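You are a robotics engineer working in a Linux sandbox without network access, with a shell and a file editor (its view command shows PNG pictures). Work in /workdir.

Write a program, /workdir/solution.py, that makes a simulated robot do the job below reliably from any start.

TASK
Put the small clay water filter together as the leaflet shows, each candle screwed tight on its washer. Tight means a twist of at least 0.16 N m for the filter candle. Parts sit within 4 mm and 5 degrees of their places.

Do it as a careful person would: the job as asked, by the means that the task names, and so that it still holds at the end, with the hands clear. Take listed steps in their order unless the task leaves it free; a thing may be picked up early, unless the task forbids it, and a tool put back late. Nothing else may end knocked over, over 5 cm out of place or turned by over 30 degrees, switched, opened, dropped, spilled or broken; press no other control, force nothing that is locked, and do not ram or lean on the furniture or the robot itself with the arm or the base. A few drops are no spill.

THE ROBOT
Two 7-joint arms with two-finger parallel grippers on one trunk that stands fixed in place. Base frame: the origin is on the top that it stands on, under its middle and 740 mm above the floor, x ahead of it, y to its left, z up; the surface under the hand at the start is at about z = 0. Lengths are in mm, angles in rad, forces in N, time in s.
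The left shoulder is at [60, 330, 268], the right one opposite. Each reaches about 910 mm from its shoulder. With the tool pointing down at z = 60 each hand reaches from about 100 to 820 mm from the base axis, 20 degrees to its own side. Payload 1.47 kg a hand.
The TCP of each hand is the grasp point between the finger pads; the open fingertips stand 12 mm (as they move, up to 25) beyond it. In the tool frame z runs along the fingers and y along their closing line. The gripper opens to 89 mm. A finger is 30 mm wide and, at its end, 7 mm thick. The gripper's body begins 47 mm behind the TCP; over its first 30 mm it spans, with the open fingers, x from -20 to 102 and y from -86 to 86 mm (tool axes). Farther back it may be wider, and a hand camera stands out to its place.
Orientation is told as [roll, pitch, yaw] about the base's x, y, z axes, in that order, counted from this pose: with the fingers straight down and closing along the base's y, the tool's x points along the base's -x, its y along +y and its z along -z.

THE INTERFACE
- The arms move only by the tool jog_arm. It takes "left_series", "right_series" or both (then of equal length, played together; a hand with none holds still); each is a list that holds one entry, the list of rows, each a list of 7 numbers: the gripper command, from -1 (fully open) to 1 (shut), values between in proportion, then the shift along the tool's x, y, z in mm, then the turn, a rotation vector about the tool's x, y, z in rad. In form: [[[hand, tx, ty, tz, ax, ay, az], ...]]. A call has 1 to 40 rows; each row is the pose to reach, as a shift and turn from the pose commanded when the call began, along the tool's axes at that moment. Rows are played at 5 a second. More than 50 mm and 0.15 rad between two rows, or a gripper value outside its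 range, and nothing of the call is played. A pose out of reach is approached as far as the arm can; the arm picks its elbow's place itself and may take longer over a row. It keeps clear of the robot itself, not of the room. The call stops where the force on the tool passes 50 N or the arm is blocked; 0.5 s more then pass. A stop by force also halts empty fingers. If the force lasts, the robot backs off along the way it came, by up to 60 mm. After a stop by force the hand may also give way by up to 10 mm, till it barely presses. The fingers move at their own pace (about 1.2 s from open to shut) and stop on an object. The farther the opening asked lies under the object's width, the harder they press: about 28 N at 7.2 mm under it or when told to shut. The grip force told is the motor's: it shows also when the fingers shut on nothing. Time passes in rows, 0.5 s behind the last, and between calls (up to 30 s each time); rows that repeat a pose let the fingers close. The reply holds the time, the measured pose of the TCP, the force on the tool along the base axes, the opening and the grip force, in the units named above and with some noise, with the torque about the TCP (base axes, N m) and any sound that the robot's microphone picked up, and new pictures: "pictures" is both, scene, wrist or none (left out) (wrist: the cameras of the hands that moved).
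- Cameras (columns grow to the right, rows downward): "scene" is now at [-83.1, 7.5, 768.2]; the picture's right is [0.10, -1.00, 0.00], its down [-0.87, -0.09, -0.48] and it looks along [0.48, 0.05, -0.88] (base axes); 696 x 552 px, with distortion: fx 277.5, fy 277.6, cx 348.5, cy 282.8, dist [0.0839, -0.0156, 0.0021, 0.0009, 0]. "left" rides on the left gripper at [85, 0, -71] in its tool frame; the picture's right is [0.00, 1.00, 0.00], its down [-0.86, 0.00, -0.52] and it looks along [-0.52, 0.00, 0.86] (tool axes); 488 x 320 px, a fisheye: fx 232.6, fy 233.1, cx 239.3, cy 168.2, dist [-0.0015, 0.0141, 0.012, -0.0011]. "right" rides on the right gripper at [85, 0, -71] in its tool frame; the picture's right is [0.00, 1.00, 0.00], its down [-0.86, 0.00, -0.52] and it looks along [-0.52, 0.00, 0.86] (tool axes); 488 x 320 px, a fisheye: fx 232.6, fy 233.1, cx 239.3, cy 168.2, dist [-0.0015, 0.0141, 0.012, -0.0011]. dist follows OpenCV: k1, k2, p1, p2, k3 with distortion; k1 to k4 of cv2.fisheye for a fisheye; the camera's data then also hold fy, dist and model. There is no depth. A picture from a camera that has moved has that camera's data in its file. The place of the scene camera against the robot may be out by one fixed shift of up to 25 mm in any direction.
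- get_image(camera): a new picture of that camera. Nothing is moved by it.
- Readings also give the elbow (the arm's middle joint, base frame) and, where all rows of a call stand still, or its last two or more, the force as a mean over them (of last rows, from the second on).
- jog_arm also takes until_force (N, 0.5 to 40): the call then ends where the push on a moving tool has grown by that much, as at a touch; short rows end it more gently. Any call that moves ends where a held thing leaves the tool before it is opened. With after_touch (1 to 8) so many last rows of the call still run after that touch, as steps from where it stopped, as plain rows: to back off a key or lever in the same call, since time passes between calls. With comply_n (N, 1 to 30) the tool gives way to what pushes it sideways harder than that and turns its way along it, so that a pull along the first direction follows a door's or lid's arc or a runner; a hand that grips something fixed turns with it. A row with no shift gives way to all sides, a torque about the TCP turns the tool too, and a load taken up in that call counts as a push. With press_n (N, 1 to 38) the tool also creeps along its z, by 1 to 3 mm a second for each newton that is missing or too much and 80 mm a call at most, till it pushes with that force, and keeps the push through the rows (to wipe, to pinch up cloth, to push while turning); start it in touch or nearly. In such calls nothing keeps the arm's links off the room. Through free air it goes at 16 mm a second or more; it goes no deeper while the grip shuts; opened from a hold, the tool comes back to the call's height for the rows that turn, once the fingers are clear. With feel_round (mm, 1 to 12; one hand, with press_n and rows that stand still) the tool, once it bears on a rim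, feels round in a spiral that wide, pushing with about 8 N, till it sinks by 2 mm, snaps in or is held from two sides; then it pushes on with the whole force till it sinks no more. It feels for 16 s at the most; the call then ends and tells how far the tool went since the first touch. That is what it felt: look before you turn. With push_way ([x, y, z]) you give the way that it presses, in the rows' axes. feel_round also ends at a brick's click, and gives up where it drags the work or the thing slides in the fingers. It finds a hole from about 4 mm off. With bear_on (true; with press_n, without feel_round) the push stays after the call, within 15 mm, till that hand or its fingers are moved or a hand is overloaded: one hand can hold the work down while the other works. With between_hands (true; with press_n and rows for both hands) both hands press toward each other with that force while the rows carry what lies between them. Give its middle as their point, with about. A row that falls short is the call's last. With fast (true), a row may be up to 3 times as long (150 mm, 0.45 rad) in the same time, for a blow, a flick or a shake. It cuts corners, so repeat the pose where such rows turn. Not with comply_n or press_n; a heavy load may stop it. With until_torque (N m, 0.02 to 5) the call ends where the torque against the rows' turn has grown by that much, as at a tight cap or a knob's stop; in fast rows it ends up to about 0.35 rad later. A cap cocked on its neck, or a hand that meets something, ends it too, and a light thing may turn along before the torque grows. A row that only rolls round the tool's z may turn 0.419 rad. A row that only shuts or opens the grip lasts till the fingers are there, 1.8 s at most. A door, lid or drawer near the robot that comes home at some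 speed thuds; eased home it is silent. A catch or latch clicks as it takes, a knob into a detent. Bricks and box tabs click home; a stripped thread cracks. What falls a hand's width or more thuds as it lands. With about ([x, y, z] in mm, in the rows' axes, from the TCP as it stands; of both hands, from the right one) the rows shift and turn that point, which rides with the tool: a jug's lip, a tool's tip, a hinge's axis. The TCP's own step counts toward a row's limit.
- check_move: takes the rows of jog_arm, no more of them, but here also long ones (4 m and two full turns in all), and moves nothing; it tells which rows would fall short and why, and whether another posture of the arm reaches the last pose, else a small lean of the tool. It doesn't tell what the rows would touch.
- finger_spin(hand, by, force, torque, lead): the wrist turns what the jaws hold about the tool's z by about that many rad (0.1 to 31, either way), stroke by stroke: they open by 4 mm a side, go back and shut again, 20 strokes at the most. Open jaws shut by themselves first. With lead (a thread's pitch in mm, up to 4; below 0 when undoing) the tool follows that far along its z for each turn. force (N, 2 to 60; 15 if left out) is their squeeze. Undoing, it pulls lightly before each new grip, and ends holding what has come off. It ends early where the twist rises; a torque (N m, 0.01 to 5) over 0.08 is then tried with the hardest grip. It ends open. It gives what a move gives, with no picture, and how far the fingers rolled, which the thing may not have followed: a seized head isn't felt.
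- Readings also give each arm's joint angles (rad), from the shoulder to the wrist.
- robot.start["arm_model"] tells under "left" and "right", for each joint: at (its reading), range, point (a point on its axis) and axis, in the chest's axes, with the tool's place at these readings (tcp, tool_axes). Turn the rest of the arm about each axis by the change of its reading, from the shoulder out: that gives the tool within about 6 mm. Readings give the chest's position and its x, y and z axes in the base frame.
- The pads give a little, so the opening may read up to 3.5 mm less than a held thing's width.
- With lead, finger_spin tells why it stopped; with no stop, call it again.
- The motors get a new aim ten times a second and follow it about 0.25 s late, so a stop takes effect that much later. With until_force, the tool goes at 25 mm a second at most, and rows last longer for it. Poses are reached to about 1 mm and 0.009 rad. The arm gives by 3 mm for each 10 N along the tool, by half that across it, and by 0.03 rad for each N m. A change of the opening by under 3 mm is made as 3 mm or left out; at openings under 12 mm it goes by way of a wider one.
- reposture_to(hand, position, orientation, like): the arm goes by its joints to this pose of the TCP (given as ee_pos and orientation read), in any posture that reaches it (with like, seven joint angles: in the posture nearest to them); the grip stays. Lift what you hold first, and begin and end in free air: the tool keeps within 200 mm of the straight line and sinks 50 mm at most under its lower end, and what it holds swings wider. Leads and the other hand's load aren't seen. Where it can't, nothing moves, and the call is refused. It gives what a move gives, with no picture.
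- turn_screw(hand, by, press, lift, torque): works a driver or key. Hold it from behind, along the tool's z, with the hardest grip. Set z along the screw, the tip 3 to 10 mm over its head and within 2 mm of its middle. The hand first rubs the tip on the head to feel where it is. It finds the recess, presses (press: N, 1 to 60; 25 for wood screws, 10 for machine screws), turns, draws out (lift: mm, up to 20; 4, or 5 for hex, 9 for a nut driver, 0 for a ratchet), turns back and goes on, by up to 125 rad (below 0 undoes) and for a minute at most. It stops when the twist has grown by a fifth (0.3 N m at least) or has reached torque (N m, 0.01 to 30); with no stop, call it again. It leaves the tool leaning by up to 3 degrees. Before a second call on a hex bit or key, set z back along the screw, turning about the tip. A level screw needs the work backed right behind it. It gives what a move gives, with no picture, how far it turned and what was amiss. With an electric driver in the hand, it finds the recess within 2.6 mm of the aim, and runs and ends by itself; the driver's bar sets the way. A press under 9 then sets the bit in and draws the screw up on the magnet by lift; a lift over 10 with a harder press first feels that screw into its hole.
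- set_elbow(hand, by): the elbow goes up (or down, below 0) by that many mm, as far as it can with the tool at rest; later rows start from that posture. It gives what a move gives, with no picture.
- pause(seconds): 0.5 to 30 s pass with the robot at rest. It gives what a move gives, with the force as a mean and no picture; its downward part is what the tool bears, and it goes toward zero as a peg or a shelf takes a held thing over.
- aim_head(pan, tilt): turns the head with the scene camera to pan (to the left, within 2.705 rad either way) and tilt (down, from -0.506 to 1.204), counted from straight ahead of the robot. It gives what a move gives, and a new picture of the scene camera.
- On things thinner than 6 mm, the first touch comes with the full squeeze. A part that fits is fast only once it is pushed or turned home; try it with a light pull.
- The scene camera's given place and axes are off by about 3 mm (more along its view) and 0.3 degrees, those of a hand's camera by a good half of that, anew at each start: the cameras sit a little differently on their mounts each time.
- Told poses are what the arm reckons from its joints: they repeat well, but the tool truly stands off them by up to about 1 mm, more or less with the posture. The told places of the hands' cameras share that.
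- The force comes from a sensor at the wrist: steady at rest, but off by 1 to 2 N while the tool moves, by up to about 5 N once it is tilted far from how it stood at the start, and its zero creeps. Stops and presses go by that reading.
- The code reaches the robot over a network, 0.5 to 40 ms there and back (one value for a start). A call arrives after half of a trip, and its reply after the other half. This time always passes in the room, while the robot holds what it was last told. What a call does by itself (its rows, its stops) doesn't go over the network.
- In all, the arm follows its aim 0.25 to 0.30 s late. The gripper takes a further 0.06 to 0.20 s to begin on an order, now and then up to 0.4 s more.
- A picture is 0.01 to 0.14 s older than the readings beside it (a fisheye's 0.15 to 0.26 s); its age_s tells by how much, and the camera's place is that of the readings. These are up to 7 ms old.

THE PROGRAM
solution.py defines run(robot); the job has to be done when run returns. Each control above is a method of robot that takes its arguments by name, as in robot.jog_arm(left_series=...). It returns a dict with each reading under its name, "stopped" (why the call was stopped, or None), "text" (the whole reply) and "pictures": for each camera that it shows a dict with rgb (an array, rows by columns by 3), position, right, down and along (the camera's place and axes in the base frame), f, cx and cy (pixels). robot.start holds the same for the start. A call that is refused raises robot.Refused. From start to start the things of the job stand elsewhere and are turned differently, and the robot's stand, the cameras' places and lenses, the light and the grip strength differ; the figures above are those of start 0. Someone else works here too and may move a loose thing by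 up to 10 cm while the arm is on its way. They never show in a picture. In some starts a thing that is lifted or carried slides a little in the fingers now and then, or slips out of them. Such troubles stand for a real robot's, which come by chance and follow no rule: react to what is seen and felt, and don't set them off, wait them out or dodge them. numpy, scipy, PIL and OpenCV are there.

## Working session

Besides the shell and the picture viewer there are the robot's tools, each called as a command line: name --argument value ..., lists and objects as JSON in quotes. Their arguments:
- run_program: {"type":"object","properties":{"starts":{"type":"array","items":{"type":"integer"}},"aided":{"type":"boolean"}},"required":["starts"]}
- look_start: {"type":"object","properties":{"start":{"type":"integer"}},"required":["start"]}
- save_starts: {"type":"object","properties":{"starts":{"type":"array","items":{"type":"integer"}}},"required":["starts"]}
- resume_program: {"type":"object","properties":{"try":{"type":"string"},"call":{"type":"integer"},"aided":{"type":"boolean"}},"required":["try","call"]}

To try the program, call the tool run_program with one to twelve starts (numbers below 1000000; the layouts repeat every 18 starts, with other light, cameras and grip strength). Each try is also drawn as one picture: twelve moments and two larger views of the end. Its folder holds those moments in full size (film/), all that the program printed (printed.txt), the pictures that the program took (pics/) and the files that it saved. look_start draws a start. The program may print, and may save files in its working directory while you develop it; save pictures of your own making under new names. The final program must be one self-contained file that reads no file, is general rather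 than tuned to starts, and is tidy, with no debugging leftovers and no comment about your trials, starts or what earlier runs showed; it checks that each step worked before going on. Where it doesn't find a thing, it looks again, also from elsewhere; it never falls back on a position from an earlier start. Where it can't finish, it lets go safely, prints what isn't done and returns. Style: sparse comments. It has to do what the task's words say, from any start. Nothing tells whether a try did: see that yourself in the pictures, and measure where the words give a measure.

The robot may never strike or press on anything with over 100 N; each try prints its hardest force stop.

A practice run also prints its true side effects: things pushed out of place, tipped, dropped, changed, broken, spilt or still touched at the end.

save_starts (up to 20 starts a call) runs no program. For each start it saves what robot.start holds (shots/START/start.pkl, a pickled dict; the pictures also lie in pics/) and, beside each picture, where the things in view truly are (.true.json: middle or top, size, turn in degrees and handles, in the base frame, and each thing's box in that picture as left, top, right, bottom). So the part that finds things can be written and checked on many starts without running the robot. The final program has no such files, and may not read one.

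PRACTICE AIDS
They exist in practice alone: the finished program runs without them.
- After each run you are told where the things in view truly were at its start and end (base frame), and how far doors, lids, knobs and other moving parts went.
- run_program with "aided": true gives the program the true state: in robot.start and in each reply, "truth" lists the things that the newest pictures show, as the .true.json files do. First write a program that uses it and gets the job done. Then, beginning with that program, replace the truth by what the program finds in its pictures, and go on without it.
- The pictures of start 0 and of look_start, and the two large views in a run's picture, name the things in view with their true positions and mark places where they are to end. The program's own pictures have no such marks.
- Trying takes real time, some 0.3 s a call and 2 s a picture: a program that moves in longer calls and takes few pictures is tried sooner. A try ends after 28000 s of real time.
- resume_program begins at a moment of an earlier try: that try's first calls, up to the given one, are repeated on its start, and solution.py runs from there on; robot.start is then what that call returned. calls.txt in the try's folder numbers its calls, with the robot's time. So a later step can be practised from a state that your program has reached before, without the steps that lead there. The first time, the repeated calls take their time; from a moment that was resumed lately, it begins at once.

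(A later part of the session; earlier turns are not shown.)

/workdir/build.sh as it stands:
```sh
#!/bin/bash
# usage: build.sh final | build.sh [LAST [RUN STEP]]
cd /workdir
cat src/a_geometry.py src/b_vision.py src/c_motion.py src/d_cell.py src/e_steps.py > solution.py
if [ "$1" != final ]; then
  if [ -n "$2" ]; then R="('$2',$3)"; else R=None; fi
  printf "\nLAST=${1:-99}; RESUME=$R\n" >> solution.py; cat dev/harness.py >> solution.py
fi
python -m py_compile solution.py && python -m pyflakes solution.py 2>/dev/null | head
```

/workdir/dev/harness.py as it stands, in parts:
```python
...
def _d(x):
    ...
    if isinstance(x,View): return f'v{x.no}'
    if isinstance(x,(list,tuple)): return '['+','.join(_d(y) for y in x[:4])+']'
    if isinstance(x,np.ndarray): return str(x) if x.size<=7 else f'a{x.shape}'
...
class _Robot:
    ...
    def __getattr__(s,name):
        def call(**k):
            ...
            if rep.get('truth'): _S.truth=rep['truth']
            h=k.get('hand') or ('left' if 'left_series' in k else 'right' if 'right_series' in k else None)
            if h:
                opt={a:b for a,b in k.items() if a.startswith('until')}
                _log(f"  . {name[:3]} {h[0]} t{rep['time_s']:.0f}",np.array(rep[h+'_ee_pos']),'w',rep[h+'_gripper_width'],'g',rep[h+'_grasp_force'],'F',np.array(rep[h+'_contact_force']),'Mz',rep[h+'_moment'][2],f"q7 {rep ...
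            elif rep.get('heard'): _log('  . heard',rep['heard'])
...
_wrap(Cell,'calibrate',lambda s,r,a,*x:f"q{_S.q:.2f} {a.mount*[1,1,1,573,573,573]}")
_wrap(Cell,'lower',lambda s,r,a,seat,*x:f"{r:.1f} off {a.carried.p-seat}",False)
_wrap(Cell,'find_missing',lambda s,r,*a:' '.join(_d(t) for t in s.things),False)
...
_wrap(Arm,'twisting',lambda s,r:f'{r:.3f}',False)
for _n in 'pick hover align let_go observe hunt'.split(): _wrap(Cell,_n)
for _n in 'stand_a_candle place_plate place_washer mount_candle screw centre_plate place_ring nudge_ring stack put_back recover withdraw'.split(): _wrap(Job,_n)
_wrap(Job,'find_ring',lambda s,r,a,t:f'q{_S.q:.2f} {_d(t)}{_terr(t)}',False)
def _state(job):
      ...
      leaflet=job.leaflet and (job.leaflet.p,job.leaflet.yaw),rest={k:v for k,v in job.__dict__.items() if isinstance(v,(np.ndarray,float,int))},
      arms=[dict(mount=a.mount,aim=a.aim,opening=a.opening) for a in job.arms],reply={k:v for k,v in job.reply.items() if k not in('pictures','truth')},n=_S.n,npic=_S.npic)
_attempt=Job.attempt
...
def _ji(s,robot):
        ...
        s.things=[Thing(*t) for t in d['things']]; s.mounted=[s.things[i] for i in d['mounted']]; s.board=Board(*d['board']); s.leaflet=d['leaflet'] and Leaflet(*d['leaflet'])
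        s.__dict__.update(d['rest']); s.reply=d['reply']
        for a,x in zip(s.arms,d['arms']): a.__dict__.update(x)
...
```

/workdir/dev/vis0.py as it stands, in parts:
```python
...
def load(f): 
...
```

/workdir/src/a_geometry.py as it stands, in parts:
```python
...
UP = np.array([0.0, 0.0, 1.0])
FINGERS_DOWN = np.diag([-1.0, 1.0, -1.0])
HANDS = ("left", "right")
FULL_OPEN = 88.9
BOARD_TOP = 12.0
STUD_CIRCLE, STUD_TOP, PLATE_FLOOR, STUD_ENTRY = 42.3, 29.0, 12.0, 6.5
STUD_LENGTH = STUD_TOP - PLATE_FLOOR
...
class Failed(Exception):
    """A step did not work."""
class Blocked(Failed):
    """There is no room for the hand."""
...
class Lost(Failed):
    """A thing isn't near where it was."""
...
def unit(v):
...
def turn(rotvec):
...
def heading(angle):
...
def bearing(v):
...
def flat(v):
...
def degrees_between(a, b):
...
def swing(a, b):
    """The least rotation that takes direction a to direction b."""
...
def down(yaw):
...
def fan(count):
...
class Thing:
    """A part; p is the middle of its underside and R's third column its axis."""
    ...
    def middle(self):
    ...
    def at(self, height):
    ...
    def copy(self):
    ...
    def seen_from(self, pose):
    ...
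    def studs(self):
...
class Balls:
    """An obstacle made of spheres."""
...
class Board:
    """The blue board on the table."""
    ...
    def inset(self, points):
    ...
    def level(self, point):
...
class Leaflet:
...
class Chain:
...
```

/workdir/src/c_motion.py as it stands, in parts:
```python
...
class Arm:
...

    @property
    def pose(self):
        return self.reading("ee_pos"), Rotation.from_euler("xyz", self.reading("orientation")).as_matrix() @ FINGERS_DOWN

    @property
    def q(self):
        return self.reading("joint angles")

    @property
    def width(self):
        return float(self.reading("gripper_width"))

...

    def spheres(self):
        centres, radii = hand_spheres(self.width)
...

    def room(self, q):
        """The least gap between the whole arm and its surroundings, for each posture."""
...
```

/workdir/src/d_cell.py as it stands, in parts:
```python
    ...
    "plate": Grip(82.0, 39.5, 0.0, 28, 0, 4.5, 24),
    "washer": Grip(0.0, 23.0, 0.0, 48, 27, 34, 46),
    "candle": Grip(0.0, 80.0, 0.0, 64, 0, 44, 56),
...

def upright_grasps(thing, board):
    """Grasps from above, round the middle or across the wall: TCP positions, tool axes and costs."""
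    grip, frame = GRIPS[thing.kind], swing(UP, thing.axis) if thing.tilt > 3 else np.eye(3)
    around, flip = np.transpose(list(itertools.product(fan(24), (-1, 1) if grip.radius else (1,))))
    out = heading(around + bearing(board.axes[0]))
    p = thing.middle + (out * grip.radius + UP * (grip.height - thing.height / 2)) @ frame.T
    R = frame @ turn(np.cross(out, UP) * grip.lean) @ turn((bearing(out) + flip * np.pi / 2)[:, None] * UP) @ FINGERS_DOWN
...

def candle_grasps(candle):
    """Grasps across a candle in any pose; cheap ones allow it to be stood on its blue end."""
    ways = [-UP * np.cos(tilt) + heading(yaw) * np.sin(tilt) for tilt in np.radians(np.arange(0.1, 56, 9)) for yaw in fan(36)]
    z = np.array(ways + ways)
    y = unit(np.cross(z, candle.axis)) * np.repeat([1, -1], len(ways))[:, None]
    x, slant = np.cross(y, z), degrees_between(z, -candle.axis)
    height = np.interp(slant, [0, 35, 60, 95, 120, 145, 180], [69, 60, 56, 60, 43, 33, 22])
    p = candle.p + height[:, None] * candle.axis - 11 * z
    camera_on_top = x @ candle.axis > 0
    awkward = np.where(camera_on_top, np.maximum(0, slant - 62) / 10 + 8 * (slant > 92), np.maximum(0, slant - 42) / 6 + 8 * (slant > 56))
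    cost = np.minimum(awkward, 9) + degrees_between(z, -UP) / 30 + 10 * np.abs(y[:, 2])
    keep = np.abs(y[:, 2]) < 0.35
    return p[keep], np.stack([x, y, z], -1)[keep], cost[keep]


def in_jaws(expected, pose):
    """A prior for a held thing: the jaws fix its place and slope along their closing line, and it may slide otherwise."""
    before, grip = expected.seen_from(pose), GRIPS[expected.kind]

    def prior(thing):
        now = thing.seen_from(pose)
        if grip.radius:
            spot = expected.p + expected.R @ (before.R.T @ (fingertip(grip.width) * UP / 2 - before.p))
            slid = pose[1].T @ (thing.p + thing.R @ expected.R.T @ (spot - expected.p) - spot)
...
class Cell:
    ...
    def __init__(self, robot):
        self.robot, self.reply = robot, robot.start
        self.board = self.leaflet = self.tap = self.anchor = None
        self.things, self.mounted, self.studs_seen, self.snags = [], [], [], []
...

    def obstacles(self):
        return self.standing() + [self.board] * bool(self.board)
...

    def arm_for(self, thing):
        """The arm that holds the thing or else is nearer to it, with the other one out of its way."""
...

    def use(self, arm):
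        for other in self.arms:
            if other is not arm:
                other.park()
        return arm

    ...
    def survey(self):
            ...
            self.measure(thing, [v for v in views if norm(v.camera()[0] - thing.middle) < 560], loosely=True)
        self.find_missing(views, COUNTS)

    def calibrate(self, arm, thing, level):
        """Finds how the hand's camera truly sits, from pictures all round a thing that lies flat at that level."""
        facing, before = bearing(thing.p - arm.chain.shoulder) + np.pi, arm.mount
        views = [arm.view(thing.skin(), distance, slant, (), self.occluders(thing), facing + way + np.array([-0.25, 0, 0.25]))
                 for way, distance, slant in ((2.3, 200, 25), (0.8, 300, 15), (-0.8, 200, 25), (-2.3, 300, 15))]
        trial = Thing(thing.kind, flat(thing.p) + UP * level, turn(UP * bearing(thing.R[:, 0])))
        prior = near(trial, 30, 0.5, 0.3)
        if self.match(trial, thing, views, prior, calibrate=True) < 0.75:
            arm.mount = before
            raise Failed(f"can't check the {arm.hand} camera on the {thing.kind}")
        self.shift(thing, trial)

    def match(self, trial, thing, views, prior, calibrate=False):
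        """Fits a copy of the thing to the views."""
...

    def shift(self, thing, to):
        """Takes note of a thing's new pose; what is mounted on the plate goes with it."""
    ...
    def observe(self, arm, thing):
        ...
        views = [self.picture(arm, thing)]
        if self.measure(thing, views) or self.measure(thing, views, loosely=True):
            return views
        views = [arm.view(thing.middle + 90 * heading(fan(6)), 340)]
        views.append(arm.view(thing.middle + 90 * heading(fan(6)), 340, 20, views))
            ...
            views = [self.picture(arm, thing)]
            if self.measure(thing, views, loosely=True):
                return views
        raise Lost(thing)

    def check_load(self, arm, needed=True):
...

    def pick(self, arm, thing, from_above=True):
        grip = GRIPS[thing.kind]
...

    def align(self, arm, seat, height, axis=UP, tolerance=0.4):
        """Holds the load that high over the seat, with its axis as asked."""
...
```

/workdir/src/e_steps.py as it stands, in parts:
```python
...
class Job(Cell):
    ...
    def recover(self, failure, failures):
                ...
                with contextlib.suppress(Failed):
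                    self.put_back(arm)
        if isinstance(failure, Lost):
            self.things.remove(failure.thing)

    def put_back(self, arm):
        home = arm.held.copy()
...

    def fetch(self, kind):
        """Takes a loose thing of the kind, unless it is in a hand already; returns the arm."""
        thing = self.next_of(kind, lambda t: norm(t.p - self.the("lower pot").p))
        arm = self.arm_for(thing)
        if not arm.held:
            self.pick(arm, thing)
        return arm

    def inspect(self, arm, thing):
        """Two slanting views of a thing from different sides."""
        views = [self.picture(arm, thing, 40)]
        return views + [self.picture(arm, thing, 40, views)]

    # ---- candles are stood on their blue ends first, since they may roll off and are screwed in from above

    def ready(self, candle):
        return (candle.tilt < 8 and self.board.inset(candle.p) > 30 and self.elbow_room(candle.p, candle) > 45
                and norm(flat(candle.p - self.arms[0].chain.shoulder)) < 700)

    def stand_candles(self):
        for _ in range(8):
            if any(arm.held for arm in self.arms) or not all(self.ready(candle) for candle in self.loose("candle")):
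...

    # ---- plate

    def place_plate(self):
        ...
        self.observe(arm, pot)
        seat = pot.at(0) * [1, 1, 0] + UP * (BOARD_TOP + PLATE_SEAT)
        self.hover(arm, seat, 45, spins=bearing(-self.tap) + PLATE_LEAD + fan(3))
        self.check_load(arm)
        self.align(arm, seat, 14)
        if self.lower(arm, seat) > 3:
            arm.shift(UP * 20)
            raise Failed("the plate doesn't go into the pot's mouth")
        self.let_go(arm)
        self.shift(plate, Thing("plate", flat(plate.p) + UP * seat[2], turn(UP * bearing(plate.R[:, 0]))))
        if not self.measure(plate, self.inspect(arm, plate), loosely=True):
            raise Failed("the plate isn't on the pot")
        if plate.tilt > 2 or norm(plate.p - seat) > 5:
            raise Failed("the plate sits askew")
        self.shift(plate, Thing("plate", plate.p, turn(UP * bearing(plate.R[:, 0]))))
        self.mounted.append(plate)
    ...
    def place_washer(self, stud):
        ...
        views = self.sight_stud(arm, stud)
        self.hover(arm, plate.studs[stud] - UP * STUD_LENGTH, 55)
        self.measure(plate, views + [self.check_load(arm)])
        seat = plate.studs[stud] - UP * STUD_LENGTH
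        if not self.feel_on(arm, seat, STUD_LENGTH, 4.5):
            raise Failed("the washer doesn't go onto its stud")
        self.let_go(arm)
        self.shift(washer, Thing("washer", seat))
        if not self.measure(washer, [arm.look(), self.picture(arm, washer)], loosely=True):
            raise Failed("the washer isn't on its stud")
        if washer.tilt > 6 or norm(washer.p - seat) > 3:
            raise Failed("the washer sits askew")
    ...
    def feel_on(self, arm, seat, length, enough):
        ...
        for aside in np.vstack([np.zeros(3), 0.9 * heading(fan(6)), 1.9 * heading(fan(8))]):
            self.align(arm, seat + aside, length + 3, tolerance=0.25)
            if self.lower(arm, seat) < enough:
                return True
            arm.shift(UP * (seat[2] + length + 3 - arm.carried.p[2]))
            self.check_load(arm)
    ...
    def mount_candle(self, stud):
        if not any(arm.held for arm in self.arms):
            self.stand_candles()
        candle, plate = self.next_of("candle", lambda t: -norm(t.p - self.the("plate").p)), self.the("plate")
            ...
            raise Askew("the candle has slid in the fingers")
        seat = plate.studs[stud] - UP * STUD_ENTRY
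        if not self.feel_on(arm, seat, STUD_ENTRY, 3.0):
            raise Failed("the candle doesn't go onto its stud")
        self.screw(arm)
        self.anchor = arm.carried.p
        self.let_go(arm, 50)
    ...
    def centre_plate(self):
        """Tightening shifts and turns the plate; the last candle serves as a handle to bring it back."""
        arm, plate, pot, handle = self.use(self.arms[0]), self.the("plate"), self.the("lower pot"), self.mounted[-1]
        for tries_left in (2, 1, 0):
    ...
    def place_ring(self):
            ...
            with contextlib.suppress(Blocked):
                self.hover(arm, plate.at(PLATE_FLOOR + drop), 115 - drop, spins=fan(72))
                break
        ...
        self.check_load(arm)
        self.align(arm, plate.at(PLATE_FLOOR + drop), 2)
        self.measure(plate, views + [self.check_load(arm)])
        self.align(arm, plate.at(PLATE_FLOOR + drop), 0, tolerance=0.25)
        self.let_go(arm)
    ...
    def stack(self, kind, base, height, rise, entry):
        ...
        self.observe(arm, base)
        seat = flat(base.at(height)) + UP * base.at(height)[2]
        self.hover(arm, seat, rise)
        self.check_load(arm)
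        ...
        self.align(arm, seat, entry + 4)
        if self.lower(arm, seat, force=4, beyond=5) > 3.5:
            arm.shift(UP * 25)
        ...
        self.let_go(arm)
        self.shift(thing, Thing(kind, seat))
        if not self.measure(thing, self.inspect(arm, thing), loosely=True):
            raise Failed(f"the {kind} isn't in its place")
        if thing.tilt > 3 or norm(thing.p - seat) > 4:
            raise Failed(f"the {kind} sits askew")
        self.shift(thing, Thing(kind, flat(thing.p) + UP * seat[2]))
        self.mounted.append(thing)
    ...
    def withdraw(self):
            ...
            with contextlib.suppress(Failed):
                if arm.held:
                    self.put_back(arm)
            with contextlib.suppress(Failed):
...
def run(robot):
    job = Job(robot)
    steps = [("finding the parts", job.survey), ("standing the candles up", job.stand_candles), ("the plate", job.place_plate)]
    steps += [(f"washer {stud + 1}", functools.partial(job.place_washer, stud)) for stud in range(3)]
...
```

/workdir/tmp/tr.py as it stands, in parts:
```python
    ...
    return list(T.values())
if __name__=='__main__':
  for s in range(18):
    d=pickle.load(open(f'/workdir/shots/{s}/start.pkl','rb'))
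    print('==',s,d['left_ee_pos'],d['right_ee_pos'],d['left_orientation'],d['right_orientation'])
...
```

View /workdir/tmp/v.png

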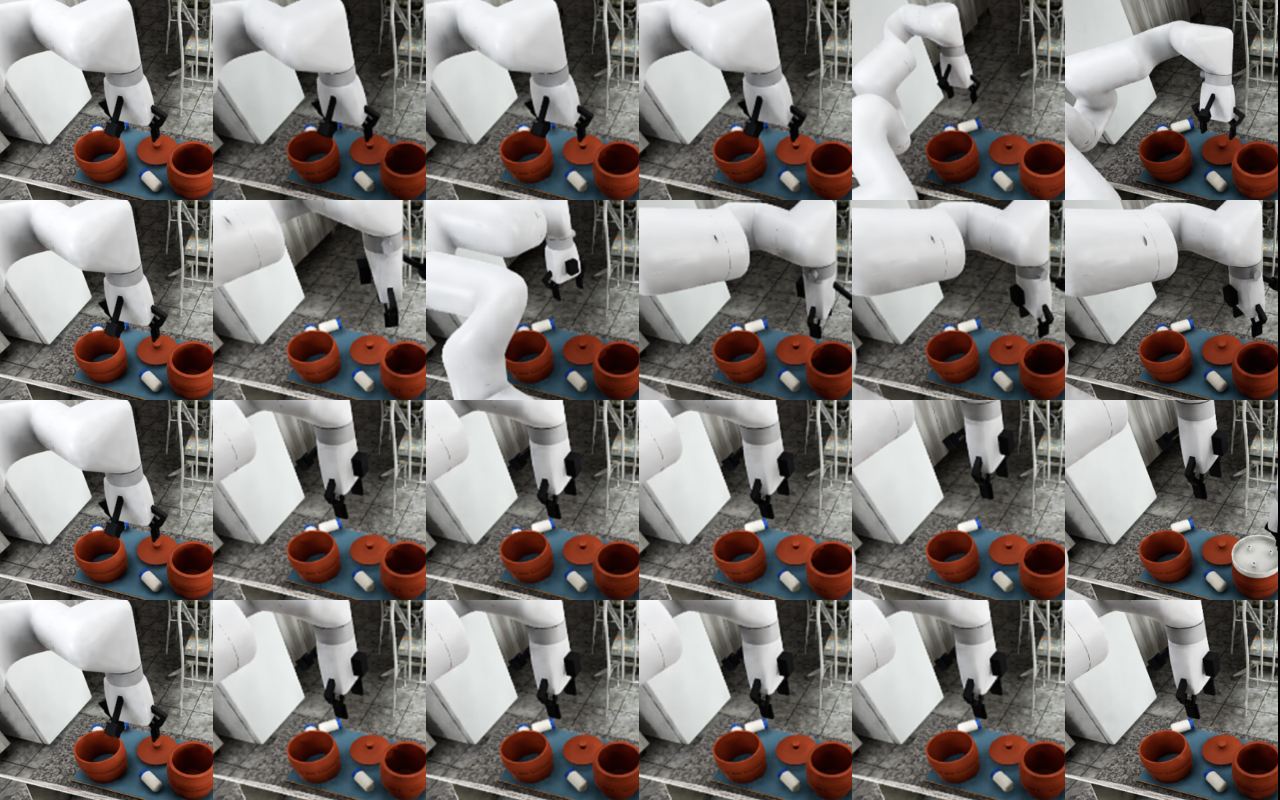

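```bash
cd /workdir && cat tmp/ed.py && cat > tmp/p3.py <<'EOF'
import sys; sys.path.insert(0,'tmp')
from ed import *
cut('src/c_motion.py','    def obstacles(self):','    def room(self, q):','''    @property
    def other(self):
        return next(arm for arm in self.cell.arms if arm is not self)

    def obstacles(self):
        other = self.other
        links, radii = other.chain.link_spheres(other.q)
        rival = [Balls(links[0], radii + 25), Balls(*placed(hand_spheres(other.width), *other.pose)), other.chain.pedestal]
        return self.cell.obstacles() + rival + [HEAD_POST] + ([other.carried] if other.held else [])

''')
cut('src/d_cell.py','def candle_grasps(candle):','def in_jaws','''def candle_grasps(candle):
    """Grasps across a candle near its blue end, which leave the white end free for the other hand."""
    ways = [-UP * np.cos(tilt) + heading(yaw) * np.sin(tilt) for tilt in np.radians(np.arange(0.1, 50, 8)) for yaw in fan(36)]
    z = np.array(ways + ways)
    y = unit(np.cross(z, candle.axis)) * np.repeat([1, -1], len(ways))[:, None]
    x, slant = np.cross(y, z), degrees_between(z, -candle.axis)
    height = np.interp(slant, [60, 90, 130, 180], [27, 31, 31, 22])
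    p = candle.p + height[:, None] * candle.axis - 11 * z
    cost = degrees_between(z, -UP) / 15 + np.maximum(0, 85 - slant) / 10 + 10 * np.abs(y[:, 2]) + 0.5 * (x @ candle.axis < 0)
    keep = (np.abs(y[:, 2]) < 0.35) & (slant > 62)
    return p[keep], np.stack([x, y, z], -1)[keep], cost[keep]


def resting(kind, spot):
    """The ways that such a thing can rest with its middle over the spot."""
    upright = Thing(kind, spot)
    if kind != "candle":
        return [upright]
    lying = [Thing(kind, spot + UP * upright.radius - way * upright.height / 2, swing(UP, way)) for way in heading(fan(12))]
    return [upright, Thing(kind, spot + UP * upright.height, FINGERS_DOWN)] + lying


''')
ed('src/d_cell.py','"washer": Grip(0.0, 23.0, 0.0, 48, 27, 34, 46)','"washer": Grip(0.0, 23.0, 0.0, 48, 27, 31.7, 46)',
'''    p = thing.middle + (out * grip.radius''','''    p = thing.middle + (out * grip.radius''',
'''def upright_grasps(thing, board):
    """Grasps from above, round the middle or across the wall: TCP positions, tool axes and costs."""
    grip, frame = GRIPS[thing.kind], swing(UP, thing.axis) if thing.tilt > 3 else np.eye(3)''',
'''def axial_grasps(thing, board):
    """Grasps along a thing's axis, round its middle or across its wall: TCP positions, tool axes and costs."""
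    grip, frame = GRIPS[thing.kind], swing(UP, thing.axis) if thing.tilt > 3 else np.eye(3)''',
'''        for other in self.arms:
            if other is not arm:
                other.park()
        return arm''','''        arm.other.park()
        return arm''',
'''        self.find_missing(views, COUNTS)

''','''        self.find_missing(views, COUNTS)
        for thing in self.things:
            self.settle(thing)

    def settle(self, thing):
        """Takes a thing that seems to rest nearly flat on the table, the board or its rack to do so exactly."""
        levels = np.array([self.board.level(thing.middle)] + [RACK_TOP] * (thing.kind in ("washer", "ring")))
        lying = abs(thing.axis[2]) < 0.7
        axis = unit(flat(thing.axis)) if lying else UP * np.sign(thing.axis[2])
        errors = thing.middle[2] - levels - (thing.radius if lying else thing.height / 2)
        error = errors[np.abs(errors).argmin()]
        if abs(error) < 4 and degrees_between(axis, thing.axis) < (2.5 if lying else 5):
            thing.p, thing.R = thing.middle - UP * error - axis * thing.height / 2, swing(thing.axis, axis) @ thing.R

''',
'''        if self.measure(thing, views) or self.measure(thing, views, loosely=True):
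            return views
''','''        if self.confirm(thing, views):
            return views
''',
'''    def shift(self, thing, to):''','''    def confirm(self, thing, views):
        return self.measure(thing, views) or self.measure(thing, views, loosely=True)

    def shift(self, thing, to):''',
'''            if self.measure(thing, views, loosely=True):
                return views
        raise Lost(thing)''','''            if self.measure(thing, views, loosely=True):
                self.settle(thing)
                return views
        raise Lost(thing)''')
cut('src/d_cell.py','    def pick(self, arm, thing, from_above=True):','    def align(self','''    def pick(self, arm, thing):
        grip = GRIPS[thing.kind]
        arm.set_opening(grip.opening)
        views = self.observe(arm, thing)
        for _ in range(3):
            across = thing.kind == "candle" and thing.tilt > 25
            if thing.tilt > 40 and not across:
                raise Failed(f"the {thing.kind} has fallen over")
            p, R, cost = candle_grasps(thing) if across else axial_grasps(thing, self.board)
            i, q = arm.approach(p, R, cost, -75 * R[:, :, 2], grip.opening)
            arm.travel(q)
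            planned = thing.copy()
            views.append(arm.look())
            if not self.confirm(thing, views):
                views = self.observe(arm, thing)
            elif norm(thing.middle - planned.middle) < 5 and degrees_between(thing.axis, planned.axis) < 5:
                break
        else:
            raise Failed(f"the {thing.kind} won't stay put")
        self.settle(thing)
        correction = swing(planned.axis, thing.axis)
        p, R = thing.middle + correction @ (p[i] - planned.middle), correction @ R[i]
        arm.line(p - 45 * R[:, 2], R, settle=0)
        self.grasp(arm, thing, p, R)
        arm.held, arm.load = thing, thing.seen_from(arm.pose)
        arm.rise()
        self.check_grip(arm)

    def grasp(self, arm, thing, p, R):
        """Goes the last way to the thing and shuts on it."""
        grip = GRIPS[thing.kind]
        if not arm.line(p, R, step=5, until_force=4):
            short = norm(arm.pose[0] - p)
            arm.shift(-R[:, 2] * (1.5 if short < 5 else 50))
            if short >= 5:
                raise Failed(f"the hand met something on its way to the {thing.kind}")
        arm.set_opening(grip.squeeze)
        if abs(arm.width - grip.width) > 3.5:
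            arm.set_opening(grip.opening)
            arm.shift(-50 * R[:, 2])
            raise Failed(f"the grasp missed the {thing.kind}")

    def hand_over(self, giver):
        """Passes a candle to the other hand, which takes it by its white end; returns that arm."""
        taker, candle, grip = self.use(giver).other, giver.held, GRIPS["candle"]
        axis = unit(UP + unit(taker.chain.shoulder - giver.chain.shoulder))
        spots = [Thing("candle", (x, y, 270), swing(UP, axis)) for x in (360, 440) for y in (-40, 40)]
        p, R, _ = self.holding(giver, spots, fan(24))
        giver.go(p, R, degrees_between(R[:, :, 2], -UP) / 10)
        self.check_load(giver, needed=False)
        taker.set_opening(grip.opening)
        p, R, cost = axial_grasps(giver.carried, self.board)
        i, q = taker.approach(p, R, cost + 2 * (1 - np.abs(R[:, :, 1] @ giver.pose[1][:, 1])), -60 * R[:, :, 2], grip.opening)
        taker.travel(q)
        self.grasp(taker, candle, p[i], R[i])
        taker.held, taker.load = candle, giver.carried.seen_from(taker.pose)
        giver.held = giver.load = None
        giver.set_opening(grip.opening)
        giver.shift(-60 * giver.aim[1][:, 2], step=15)
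        self.check_grip(taker)
        return self.use(taker)

    @staticmethod
    def holding(arm, seats, spins):
        """The tool poses that put the load in each of the seats, turned about its axis by each of the spins."""
        index = np.repeat(np.arange(len(seats)), len(spins))
        R = np.vstack([seat.R @ turn(spins[:, None] * UP) @ arm.load.R.T for seat in seats])
        return np.array([seat.p for seat in seats])[index] - R @ arm.load.p, R, index

    def hover(self, arm, seats, rise, spins=fan(24), cost=0.0, q_cost=None):
        """Carries the load to that high over the best of the seats, ready to go down; returns that seat."""
        p, R, index = self.holding(arm, seats, spins)
        lean = degrees_between(R[:, :, 2], -UP)
        keep = np.flatnonzero(lean < lean.min() + 25)
        cost = np.broadcast_to(cost, len(seats))[index] + lean / 15
        i, q = arm.approach(p[keep], R[keep], cost[keep], UP * rise, GRIPS[arm.load.kind].release, q_cost)
        arm.travel(q)
        return seats[index[keep[i]]]

''')
s=open('src/d_cell.py').read()
s=s[:s.index('    def align(self')]+'''    def align(self, arm, seat, height, tolerance=0.4):
        """Holds the load that high over the seat, with their axes alike."""
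        R = swing(arm.carried.axis, seat.axis) @ arm.pose[1]
        if not arm.line(seat.p + UP * height - R @ arm.load.p, R, step=5, until_force=5):
            arm.shift(UP * 10)
            raise Failed(f"the {seat.kind} met something on its way down")
        arm.trim(arm.load.p, seat.p, tolerance)

    def lower(self, arm, seat, enough, force=3.0, beyond=3.0):
        """Lowers the load till it bears; tells whether it is then less than enough over the seat."""
        for _ in range(2):
            arm.shift(UP * (seat.p[2] - beyond - arm.carried.p[2]), step=2, until_force=force)
            self.check_grip(arm)
            if arm.carried.p[2] - seat.p[2] < enough:
                return True
        return False

    def let_go(self, arm, back=45):
        thing = arm.held
        self.shift(thing, arm.carried)
        arm.held = arm.load = None
        arm.set_opening(GRIPS[thing.kind].release)
        arm.shift(-back * arm.aim[1][:, 2], step=15)
        if arm.room(arm.q)[0] < 15:
            arm.rise(0)

    def set_aside(self, arm):
        """Puts the load down on a free part of the board."""
        thing = arm.held
        reach = max(thing.radius, thing.height / 2)
        spots = grid(self.board.centre, 460, 15) + UP * BOARD_TOP
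        gap, far = self.elbow_room(spots) - reach, norm(flat(spots - arm.chain.shoulder), axis=1)
        cost = np.maximum(0, 50 - gap) / 10 + np.abs(far - 450) / 100 + np.maximum(0, 70 - self.board.inset(spots)) / 20
        best = peaks(spots, np.where((gap > 8) & (self.board.inset(spots) > reach), 100 - cost, 0), 40, 12)
        if not best:
            raise Blocked(f"no room to put the {thing.kind} down")
        seats, costs = zip(*[(seat, cost[i]) for i in best for seat in resting(thing.kind, spots[i])])
        seat = self.hover(arm, seats, 60, cost=costs)
        self.snags.append(seat.middle * [1, 1, 0] + UP * BOARD_TOP)
        self.check_load(arm, needed=False)
        self.align(arm, seat, 10, 3)
        if not self.lower(arm, seat, 6, beyond=12):
            arm.shift(UP * 20)
            raise Failed(f"the {thing.kind} came down on something")
        self.snags.pop()
        self.let_go(arm, 60)
        self.settle(thing)

    def elbow_room(self, spots):
        """How far places on the board are from other things, and from the room that a hand needs at a washer."""
        gaps = [o.gap(spots + UP * h) for o in self.standing() for h in (10, 50, 90)]
        gaps += [norm(flat(spots - t.p), axis=-1) - (50 if t.kind == "washer" else t.radius)
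                 for t in self.standing() if isinstance(t, Thing)]
        return np.min(gaps + [norm(spots - snag, axis=-1) for snag in self.snags], 0)
'''
open('src/d_cell.py','w').write(s)

E='src/e_steps.py'
cut(E,'    def put_back(self, arm):','    def inspect(self','''    def fetch(self, kind):
        """Takes a loose thing of the kind, unless one is in a hand already; returns the arm."""
        for arm in self.arms:
            if arm.held and arm.held.kind == kind:
                return arm
            if arm.held:
                self.set_aside(arm)
        if not self.loose(kind):
            self.hunt([kind])
        return self.pick_any(sorted(self.loose(kind), key=lambda thing: self.board.inset(thing.middle)))

    def pick_any(self, things):
        """Takes the first of the things that a hand can get at; returns the arm."""
        choices = [(arm, thing) for thing in things for arm in self.arms if arm.distance(thing) < 880]
        for arm, thing in sorted(choices, key=lambda pair: pair[0].distance(pair[1]) > pair[0].other.distance(pair[1])):
            with contextlib.suppress(Blocked):
                self.pick(self.use(arm), thing)
                return arm
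        raise Failed(f"no hand can get at the {things[0].kind}")

''')
cut(E,'    # ---- candles are stood on','    # ---- plate','''    def secure_candles(self):
        """Candles that lie on the board's very edge may roll off, so they are moved farther in."""
        for _ in range(8):
            for arm in self.arms:
                if arm.held:
                    self.set_aside(arm)
            risky = [c for c in self.loose("candle") if c.tilt > 25 and c.middle[2] > 31 and self.board.inset(c.middle) < 18]
            if risky:
                self.pick_any(sorted(risky, key=lambda candle: self.board.inset(candle.middle)))
            elif self.lacks(["candle"]):
                self.hunt(["candle"])
            else:
                return
        raise Failed("the candles won't stay on the board")

''')
ed(E,'self.put_back(arm)\n        if isinstance','self.set_aside(arm)\n        if isinstance','''                if arm.held:
                    self.put_back(arm)''','''                if arm.held:
                    self.set_aside(arm)''',
'("standing the candles up", job.stand_candles)','("securing the candles", job.secure_candles)',
'''        seat = pot.at(0) * [1, 1, 0] + UP * (BOARD_TOP + PLATE_SEAT)
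        self.hover(arm, seat, 45,''','''        seat = Thing("plate", flat(pot.middle) + UP * (BOARD_TOP + PLATE_SEAT))
        self.hover(arm, [seat], 45,''','''        if self.lower(arm, seat) > 3:
            arm.shift(UP * 20)
            raise Failed("the plate doesn't''','''        if not self.lower(arm, seat, 3.5):
            arm.shift(UP * 20)
            raise Failed("the plate doesn't''','flat(plate.p) + UP * seat[2], turn','flat(plate.p) + UP * seat.p[2], turn',
'norm(plate.p - seat) > 5','norm(plate.p - seat.p) > 5',
'''        self.shift(plate, Thing("plate", plate.p, turn(UP * bearing(plate.R[:, 0]))))''','''        self.shift(plate, Thing("plate", flat(plate.p) + UP * seat.p[2], turn(UP * bearing(plate.R[:, 0]))))''',
'''        self.hover(arm, plate.studs[stud] - UP * STUD_LENGTH, 55)''','''        self.hover(arm, [Thing("washer", plate.studs[stud] - UP * STUD_LENGTH)], 55)''',
'''        seat = plate.studs[stud] - UP * STUD_LENGTH
''','''        seat = Thing("washer", plate.studs[stud] - UP * STUD_LENGTH)
''','self.shift(washer, Thing("washer", seat))','self.shift(washer, seat)','norm(washer.p - seat) > 3','norm(washer.p - seat.p) > 3',
'''            self.align(arm, seat + aside, length + 3, tolerance=0.25)
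            if self.lower(arm, seat) < enough:
                return True
            arm.shift(UP * (seat[2] + length + 3 - arm.carried.p[2]))''','''            self.align(arm, Thing(seat.kind, seat.p + aside), length + 3, 0.25)
            if self.lower(arm, seat, enough):
                return True
            arm.shift(UP * (seat.p[2] + length + 3 - arm.carried.p[2]))''')
cut(E,'        if not any(arm.held for arm in self.arms):\n            self.stand_candles()','        self.measure(plate, views + [self.check_load(arm)])\n        if degrees_between(arm.load.axis','''        arm, plate = self.fetch("candle"), self.the("plate")
        if degrees_between(arm.load.axis, -UP) > 45:
            arm = self.hand_over(arm)
        candle, views = arm.held, self.sight_stud(arm, stud)
        seat = Thing("candle", plate.studs[stud] - UP * STUD_ENTRY)
        self.hover(arm, [seat], 105, q_cost=lambda q: np.abs(arm.roll_room(1, q) - 5))
''')
ed(E,'''        seat = plate.studs[stud] - UP * STUD_ENTRY
''','''        seat = Thing("candle", plate.studs[stud] - UP * STUD_ENTRY)
''','self.anchor = arm.carried.p','self.anchor, self.screwer = arm.carried.p, arm',
'arm, plate, pot, handle = self.use(self.arms[0])','arm, plate, pot, handle = self.use(self.screwer)','upright_grasps','axial_grasps',
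'self.hover(arm, plate.at(PLATE_FLOOR + drop), 115 - drop, spins=fan(72))','self.hover(arm, [Thing("ring", plate.at(PLATE_FLOOR + drop))], 115 - drop, spins=fan(72))',
'self.align(arm, plate.at(PLATE_FLOOR + drop), 2)','self.align(arm, Thing("ring", plate.at(PLATE_FLOOR)), drop + 2)',
'self.align(arm, plate.at(PLATE_FLOOR + drop), 0, tolerance=0.25)','self.align(arm, Thing("ring", plate.at(PLATE_FLOOR)), drop, 0.25)',
'''        seat = flat(base.at(height)) + UP * base.at(height)[2]
        self.hover(arm, seat, rise)''','''        seat = Thing(kind, base.at(height))
        self.hover(arm, [seat], rise)''','if self.lower(arm, seat, force=4, beyond=5) > 3.5:','if not self.lower(arm, seat, 3.5, force=4, beyond=5):',
'self.shift(thing, Thing(kind, seat))','self.shift(thing, seat)','norm(thing.p - seat) > 4','norm(thing.p - seat.p) > 4','flat(thing.p) + UP * seat[2]','flat(thing.p) + UP * seat.p[2]')
cut('src/d_cell.py','    def arm_for(self, thing):','    def use(self','')
ed('src/d_cell.py','self.tap = self.anchor = None','self.tap = self.anchor = self.screwer = None')
ed('src/c_motion.py','''    def spheres(self):''','''    def distance(self, thing):
        return norm(flat(thing.middle - self.chain.shoulder))

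    def spheres(self):''')
ed('dev/harness.py','''f"{r:.1f} off {a.carried.p-seat}"''','''f"{r} off {a.carried.p-seat.p}"''',"'pick hover align let_go observe hunt'","'pick hover align let_go observe hunt set_aside hand_over'","'stand_a_candle place_plate","'secure_candles place_plate"," put_back "," ",
"arms=[dict(mount","screwer=job.screwer and job.arms.index(job.screwer),arms=[dict(mount","s.reply=d['reply']","s.reply=d['reply']; s.screwer=None if d.get('screwer') is None else s.arms[d['screwer']]",
"if isinstance(x,(list,tuple)): return '['+','.join(_d(y) for y in x[:4])+']'","if isinstance(x,(list,tuple)): return '['+','.join(_d(y) for y in x[:4 if x and isinstance(x[0],View) else 1])+']'")
EOF
python tmp/p3.py && ./build.sh 6 018_start3 1 && grep -n "upright_grasps\|arm_for\|put_back\|next_of" src/*.py
```

```text
def ed(f,*pairs):
    p='/workdir/'+f; s=open(p).read()
    for a,b in zip(pairs[::2],pairs[1::2]):
        assert s.count(a)==1,(f,s.count(a),a)
        s=s.replace(a,b)
    open(p,'w').write(s)
def cut(f,a,b,new):
    p='/workdir/'+f; s=open(p).read(); i=s.index(a); j=s.index(b,i) if b else len(s)
    open(p,'w').write(s[:i]+new+s[j:])
```

```bash
cd /workdir && cat tmp/lib.py | head -60; python - <<'EOF'
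import pickle,json,glob
d=pickle.load(open('/workdir/runs/018_start3/state1.pkl','rb')); print(d['leaflet'],d['board'],d['rest'])
d=json.load(open('/workdir/shots/3/pics/000_scene.true.json')); print([x for x in (d if isinstance(d,list) else d['things']) if 'leaflet' in x['name'] or 'lower' in x['name']])
EOF
```

```text
import sys,glob,pickle,time
exec(''.join(open(f).read() for f in sorted(glob.glob('/workdir/src/*.py'))))
np.set_printoptions(precision=2,suppress=True,linewidth=220)
class FArm:
    def __init__(s): s.mount=np.zeros(6)
def loadv(f,arms):
    d=pickle.load(open(f,'rb')); p=d['pic']; L=d['last']
    if p['model']!='fisheye': v=View(p)
    else:
        h=min(HANDS,key=lambda h:abs(norm(np.array(L[h+'_ee_pos'])-p['position'])-110.7))
        a=arms.setdefault(h,FArm()); a.pose=(np.array(L[h+'_ee_pos']),Rotation.from_euler('xyz',L[h+'_orientation']).as_matrix()@FINGERS_DOWN); a.width=L[h+'_gripper_width']; a.hand=h
        if not hasattr(a,'eye'): e,ax=camera_pose(p); a.eye=np.array([85,0,-70.7]); a.eye_axes=a.pose[1].T@ax
        v=View(p,a)
    v.truth=d.get('truth'); v.name=f; v.last=L
    return v
KIND={'candle plate':'plate','rubber washer':'washer','sealing ring':'ring','upper clay pot':'upper pot','clay lid':'lid','filter candle':'candle','lower clay pot':'lower pot'}
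def things_of(T):
    out=[]
    for t in T:
        k=KIND.get(t['name'])
        if not k: continue
        c=np.array(t['centre']); y=np.radians(t['yaw'])
        if k=='lower pot': c=c-31*heading(y-np.pi/2)
        tl=np.radians(t['tilt']); ax=UP*np.cos(tl)+heading(y-np.pi/2)*np.sin(tl)
        th=Thing(k,c,swing(UP,ax)); th.p=c-ax*th.height/2
        if not any(o.kind==k and norm(o.p-th.p)<10 for o in out): out.append(th)
    return out
def draw(v,things,occ=(),sc=3,box=None,reach=3,gamma=1):
    im=cv2.resize((255*(np.clip(v.rgb,0,255)/255)**gamma).astype(np.uint8)[...,::-1],None,fx=sc,fy=sc,interpolation=cv2.INTER_CUBIC)
    im[cv2.resize(v.open,None,fx=sc,fy=sc)<.5]//=2
    for t in things:
        m=edges(t,v,reach,[o for o in occ if o is not t]); uv=v.project(m[:,:3]@t.R.T+t.p)
        for a,b,w in zip(uv,m[:,3:5],m[:,7]):
            cv2.circle(im,tuple(((a+.5)*sc-.5).round().astype(int).tolist()),1,(0,255,0) if w>.3 else (255,0,255),-1)
            if w>.3: im[int(np.clip((b[1]+.5)*sc,0,im.shape[0]-1)),int(np.clip((b[0]+.5)*sc,0,im.shape[1]-1))]=(0,255,255)
    if box:
        u=(v.project(things[0].middle)*sc).astype(int); x=int(np.clip(u[0]-box//2,0,im.shape[1]-box)); y=int(np.clip(u[1]-box//2,0,im.shape[0]-box)); im=im[y:y+box,x:x+box]
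    return im
def sheet(ims,cols,f='/workdir/tmp/v.png'):
    h=max(i.shape[0] for i in ims); w=max(i.shape[1] for i in ims)
    W=np.zeros((h*((len(ims)+cols-1)//cols),w*cols,3),np.uint8)
    for k,i in enumerate(ims): W[k//cols*h:k//cols*h+i.shape[0],k%cols*w:k%cols*w+i.shape[1]]=i
    cv2.imwrite(f,W)
class Rec: pass
def loadn(D,n):
    d=pickle.load(open(f'/workdir/runs/{D}/v{n:03d}.pkl','rb'))
    a=None
    if d['hand']: a=FArm(); a.pose=d['pose']; a.width=d['width']; a.mount=d['mount']; a.hand=d['hand']; a.eye,a.eye_axes=d.get('eye') or (np.array([85,0,-70.7]),d['pose'][1].T@camera_pose(d['pic'])[1])
    v=View(d['pic'],a); v.things=[Thing(*t) for t in d['things']]; v.load=d['load'] and Thing(*d['load']); v.carried=v.load and v.load.carried_to(d['pose']); v.truth=d['truth']
    v.leaflet=d['leaflet'] and Leaflet(*d['leaflet']); return v
(array([375.91792933, 493.01274502,  -0.        ]), np.float64(-0.812064830064115)) (array([406.        ,  45.99993896,   0.        ]), np.float64(0.7853981633974483)) {'tap': array([ 0.7011953 , -0.71296925,  0.        ])}
[{'name': 'lower clay pot', 'centre': [393.0, 59.0, 85.0], 'size': [176.0, 238.0, 145.0], 'yaw': 45.0, 'tilt': 0, 'foot_top_z': [12.0, 157.0], 'box': [286, 206, 370, 290]}, {'name': 'filter leaflet', 'centre': [414.0, 448.0, 133.0], 'size': [420.0, 193.0, 265.0], 'yaw': 44.0, 'tilt': 0, 'foot_top_z': [0.0, 265.0], 'box': [61, 132, 266, 330]}]
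```

```bash
cd /workdir && cat > tmp/dry.py <<'EOF'
import sys; sys.path.insert(0,'/workdir/tmp')
from lib import *
import json,copy
def truth(s):
    T=[]
    for f in sorted(glob.glob(f'/workdir/shots/{s}/pics/*.true.json')):
        d=json.load(open(f)); T+=d if isinstance(d,list) else d['things']
    return T
class Stub:
    class Refused(Exception): pass
    def __init__(s,start): s.start=start; s.state={k:v for k,v in start.items()}; s.n=0; s.pics=0
    def setq(s,h,q):
        ch=s.job.arms[HANDS.index(h)].chain; p,R=(x[0] for x in ch.forward(q)[:2])
        s.state={**s.state,h+'_joint angles':list(q),h+'_ee_pos':p,h+'_orientation':Rotation.from_matrix(R@FINGERS_DOWN).as_euler('xyz'),'stopped':None}
    def reposture_to(s,hand,position,like,orientation): s.n+=1; s.setq(hand,np.array(like)); return s.state
    def pause(s,seconds): s.n+=1; return s.state
    def jog_arm(s,**k):
        s.n+=1; h='left' if 'left_series' in k else 'right'; a=s.job.arms[HANDS.index(h)]; p0,R0=a.aim; q=a.q
        for r in k[h+'_series'][0]:
            q,ok=a.chain.solve(p0+R0@r[1:4],R0@turn(r[4:]),q); q=q[0]
            if not(ok[0] and a.chain.allowed(q,0.0)): print('   JOG SHORT',h,q); break
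        w=(1-r[0])/2*FULL_OPEN; g=getattr(a,'gr',None)
        if g and w<g: w=g
        else: a.gr=None
        s.setq(h,q); s.state[h+'_gripper_width']=w; return s.state
class FV:
    def __init__(s,a): s.c=a.pose[0]+a.pose[1]@a.eye
    def camera(s): return s.c,None
def look(a): a.robot.n+=2; a.robot.pics+=1; return FV(a)
Arm.look=look
def meas(s,t,v,loosely=False): s.studs_seen=[0,1,2]; return True
Cell.measure=meas; Cell.check_load=lambda s,a,needed=True:a.look()
_g=Cell.grasp
def g(s,a,t,p,R): a.line(p,R); a.gr=GRIPS[t.kind].width; _g(s,a,t,p,R)
Cell.grasp=g
def lower(s,a,seat,enough,**k): a.shift(UP*(seat.p[2]-a.carried.p[2])); return True
Cell.lower=lower
def screw(s,a):
    a.twist(a.roll_room(1),a.carried.p,2,.145); s.regrip(a); a.gr=44; a.set_opening(0); r=a.roll_room(1); a.twist(r,a.carried.p,2,.145)
    if r<5: print('   roll',r)
Job.screw=screw
Job.find_ring=lambda s,a,r:s.shift(r,Thing('ring',s.the('plate').at(PLATE_FLOOR)))
_ap=Arm.approach
def ap(a,p,R,c,*x,**k):
    i,q=_ap(a,p,R,c,*x,**k)
    if VERB: print('    ap',a.hand[0],p[i].round(),'lean %.0f'%degrees_between(R[i][:,2],-UP),'cost %.1f'%c[i],q.round(1),'room %.0f'%a.room(q)[0])
    return i,q
Arm.approach=ap
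def make(s,flip=0):
    start=pickle.load(open(f'/workdir/shots/{s}/start.pkl','rb')); T=truth(s)
    r=Stub(start); job=Job(r); r.job=job; job.things=things_of(T)
    B=s in (2,8,10,13,14,16,17)
    job.board=Board((505,170,0),np.pi/2) if B else Board((407,46,0),np.pi/4)
    job.tap=heading(0.0) if B else heading(-np.pi/4)
    if job.lacks(['lower pot']): job.things.append(Thing('lower pot',(371,81,12)))
    for k in job.lacks(COUNTS):
        if k!='candle': job.things=[t for t in job.things if t.kind!=k]+[t for t in things_of(truth(2 if B else 3)) if t.kind==k]
    l=[t for t in T if 'leaflet' in t['name']][0]; y=np.radians(l['yaw']-90); job.leaflet=Leaflet(np.array(l['centre'])-54*heading(y),y)
    for t in job.things:
        if t.kind=='candle' and flip and t.tilt>30: m=t.middle; t.R=swing(UP,-t.axis); t.p=m-t.axis*t.height/2
    for h,a in zip(HANDS,job.arms): r.setq(h,a.q); job.reply=r.state; a.aim=a.pose
    return job
VERB=len(sys.argv)>2
if __name__=='__main__':
  for s in eval(sys.argv[1]):
    for flip in (0,1):
        job=make(s,flip); t0=time.time()
        for a in job.arms: a.park()
        steps=[job.secure_candles,job.place_plate]+[functools.partial(f,i) for f in (job.place_washer,job.mount_candle) for i in range(3)]+[job.centre_plate,job.place_ring,job.place_upper_pot,job.place_lid,job.withdraw]
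        for k,st in enumerate(steps):
            if VERB: print('  step',k+1)
            try: st()
            except Failed as e: print('  FAILED step',k+1,type(e).__name__,e); break
        print(s,flip,'calls',job.robot.n,'pics',job.robot.pics,'t %.0f'%(time.time()-t0),flush=True)
EOF
python tmp/dry.py "[3]" v 2>&1 | head -50
```

```text
  step 1
    ap l [760. 301.  45.] lean 0 cost 0.5 [ 0.   1.   0.   0.9  0.   1.3 -0.5] room 51
  FAILED step 1 Failed the grasp missed the candle
3 0 calls 16 pics 2 t 1
  step 1
    ap l [736. 317.  45.] lean 0 cost 0.0 [ 0.   0.8  0.   1.1 -0.   1.2 -0.5] room 29
  FAILED step 1 Failed the grasp missed the candle
3 1 calls 16 pics 2 t 0
```

```bash
cd /workdir && python - <<'EOF'
s=open('tmp/dry.py').read()
s=s.replace("        else: a.gr=None\n","        elif w>a.width+1: a.gr=None\n")
open('tmp/dry.py','w').write(s)
EOF
python tmp/dry.py "[3]" v 2>&1 | head -42
```

```text
  step 1
    ap l [760. 301.  45.] lean 0 cost 0.5 [ 0.   1.   0.   0.9  0.   1.3 -0.5] room 51
    ap l [217. -23.  45.] lean 2 cost 1.9 [ 1.2 -0.1  0.   2.5 -0.1  0.7 -0.4] room 45
  step 2
    ap r [175. -87.  51.] lean 0 cost 0.0 [ 1.1 -0.6  0.   2.9 -0.   0.8 -1.2] room 48
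    ap r [365. 163. 188.] lean 0 cost 0.0 [ 1.   0.4  0.   1.5 -0.   1.2 -2.2] room 37
  step 3
    ap r [ 276. -247.   42.] lean 0 cost 0.0 [ 1.3 -1.2 -1.   2.9 -0.9  1.3  0.3] room 72
    ap r [399. 113. 184.] lean 0 cost 0.0 [ 0.9  0.3  0.   1.6 -0.   1.2  0.7] room 39
  step 4
    ap l [ 236. -287.   42.] lean 0 cost 0.0 [ 0.9  0.8  0.5  1.4 -0.4  1.1 -0.9] room 21
    ap l [329.  89. 184.] lean 0 cost 0.0 [ 0.7 -0.4  0.   2.4 -0.   1.1 -1.6] room 38
  step 5
  FAILED step 5 Failed no hand can get at the washer
3 0 calls 147 pics 28 t 7
  step 1
    ap l [736. 317.  45.] lean 0 cost 0.0 [ 0.   0.8  0.   1.1 -0.   1.2 -0.5] room 29
    ap l [224.   3.  45.] lean 2 cost 1.9 [ 1.1 -0.1  0.   2.6  0.   0.7 -1. ] room 41
  step 2
    ap r [175. -87.  51.] lean 0 cost 0.0 [ 1.1 -0.6  0.   2.9 -0.   0.8 -1.2] room 48
    ap r [365. 163. 188.] lean 0 cost 0.0 [ 1.   0.4  0.   1.5 -0.   1.2 -2.2] room 37
  step 3
    ap r [ 276. -247.   42.] lean 0 cost 0.0 [ 1.3 -1.2 -1.   2.9 -0.9  1.3  0.3] room 72
    ap r [399. 113. 184.] lean 0 cost 0.0 [ 0.9  0.3  0.   1.6 -0.   1.2  0.7] room 39
  step 4
    ap l [ 236. -287.   42.] lean 0 cost 0.0 [ 0.9  0.8  0.5  1.4 -0.4  1.1 -0.9] room 21
    ap l [329.  89. 184.] lean 0 cost 0.0 [ 0.7 -0.4  0.   2.4 -0.   1.1 -1.6] room 38
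  step 5
  FAILED step 5 Failed no hand can get at the washer
3 1 calls 147 pics 28 t 7
```

```bash
cd /workdir && cat > tmp/w.py <<'EOF'
import sys; sys.argv=sys.argv[:1]; sys.path.insert(0,'/workdir/tmp')
from dry import *
job=make(3); L,Rr=job.arms
for a in job.arms: a.park()
print(Rr.chain.low,Rr.chain.high, Rr.chain.point, Rr.chain.tcp)
for w in job.loose('washer'):
  for a in job.arms:
    res=[]
    for lean in (0,10,20,28,36):
      for s in (1,-1):
        R=turn(heading(np.radians(135))*np.radians(lean))@down(np.radians(45+90*(1-s)))
        p=w.middle-21*R[:,2]
        i,q=a.chain.postures(p,R,(0,-.5,.5,-1,1))
        if len(q):
            r=a.room(q); rl=clearance(a.chain.link_spheres(q),a.obstacles()); res.append(f'{lean}/{s}:n{len(q)} {rl.max():.0f} e{q[:,3].min():.2f}')
    print(w.p.round(),a.hand,res)
EOF
python tmp/w.py
```

```text
[-3.05 -2.02 -3.05 -0.05 -3.05 -1.66 -3.05] [3.05 2.06 3.05 3.16 3.05 3.11 3.05] [[  59.9 -330.1  267.9]
 [  59.9 -330.1  267.9]
 [ -16.1 -193.5  515.8]
 [  31.6 -202.9  535.6]
 [ 363.2 -302.1  594.7]
 [ 363.2 -302.1  594.7]
 [ 433.9 -330.   497.7]] [ 433.8 -330.   347.9]
[ 197. -327.   19.] left ['0/1:n5 -19 e1.16', '0/-1:n5 -19 e1.16', '10/1:n5 14 e1.32', '10/-1:n5 14 e1.32', '20/1:n5 47 e1.43', '20/-1:n5 47 e1.43', '28/1:n5 64 e1.50', '28/-1:n5 64 e1.50', '36/1:n5 57 e1.55', '36/-1:n5 57 e1.55']
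[ 197. -327.   19.] right ['28/-1:n2 123 e2.97', '36/1:n2 108 e2.90', '36/-1:n5 109 e2.88']
[ 236. -287.   19.] left ['0/1:n5 27 e1.37', '0/-1:n5 27 e1.37', '10/1:n5 62 e1.48', '10/-1:n5 62 e1.48', '20/1:n5 64 e1.56', '20/-1:n5 64 e1.56', '28/1:n5 81 e1.61', '28/-1:n5 81 e1.61', '36/1:n5 91 e1.64', '36/-1:n5 91 e1.64']
[ 236. -287.   19.] right ['20/1:n3 133 e2.94', '20/-1:n5 133 e2.92', '28/1:n3 121 e2.83', '28/-1:n5 121 e2.82', '36/-1:n5 106 e2.71']
[ 276. -247.   19.] left ['0/1:n5 74 e1.52', '0/-1:n5 74 e1.52', '10/1:n5 86 e1.60', '10/-1:n5 86 e1.60', '20/1:n5 100 e1.65', '20/-1:n5 100 e1.65', '28/1:n5 77 e1.68', '28/-1:n5 77 e1.68', '36/1:n5 74 e1.71', '36/-1:n5 74 e1.71']
[ 276. -247.   19.] right ['10/1:n3 140 e2.91', '10/-1:n5 140 e2.90', '20/1:n3 131 e2.77', '20/-1:n5 131 e2.76', '28/-1:n5 121 e2.65', '36/1:n2 108 e2.53', '36/-1:n5 108 e2.51']
```

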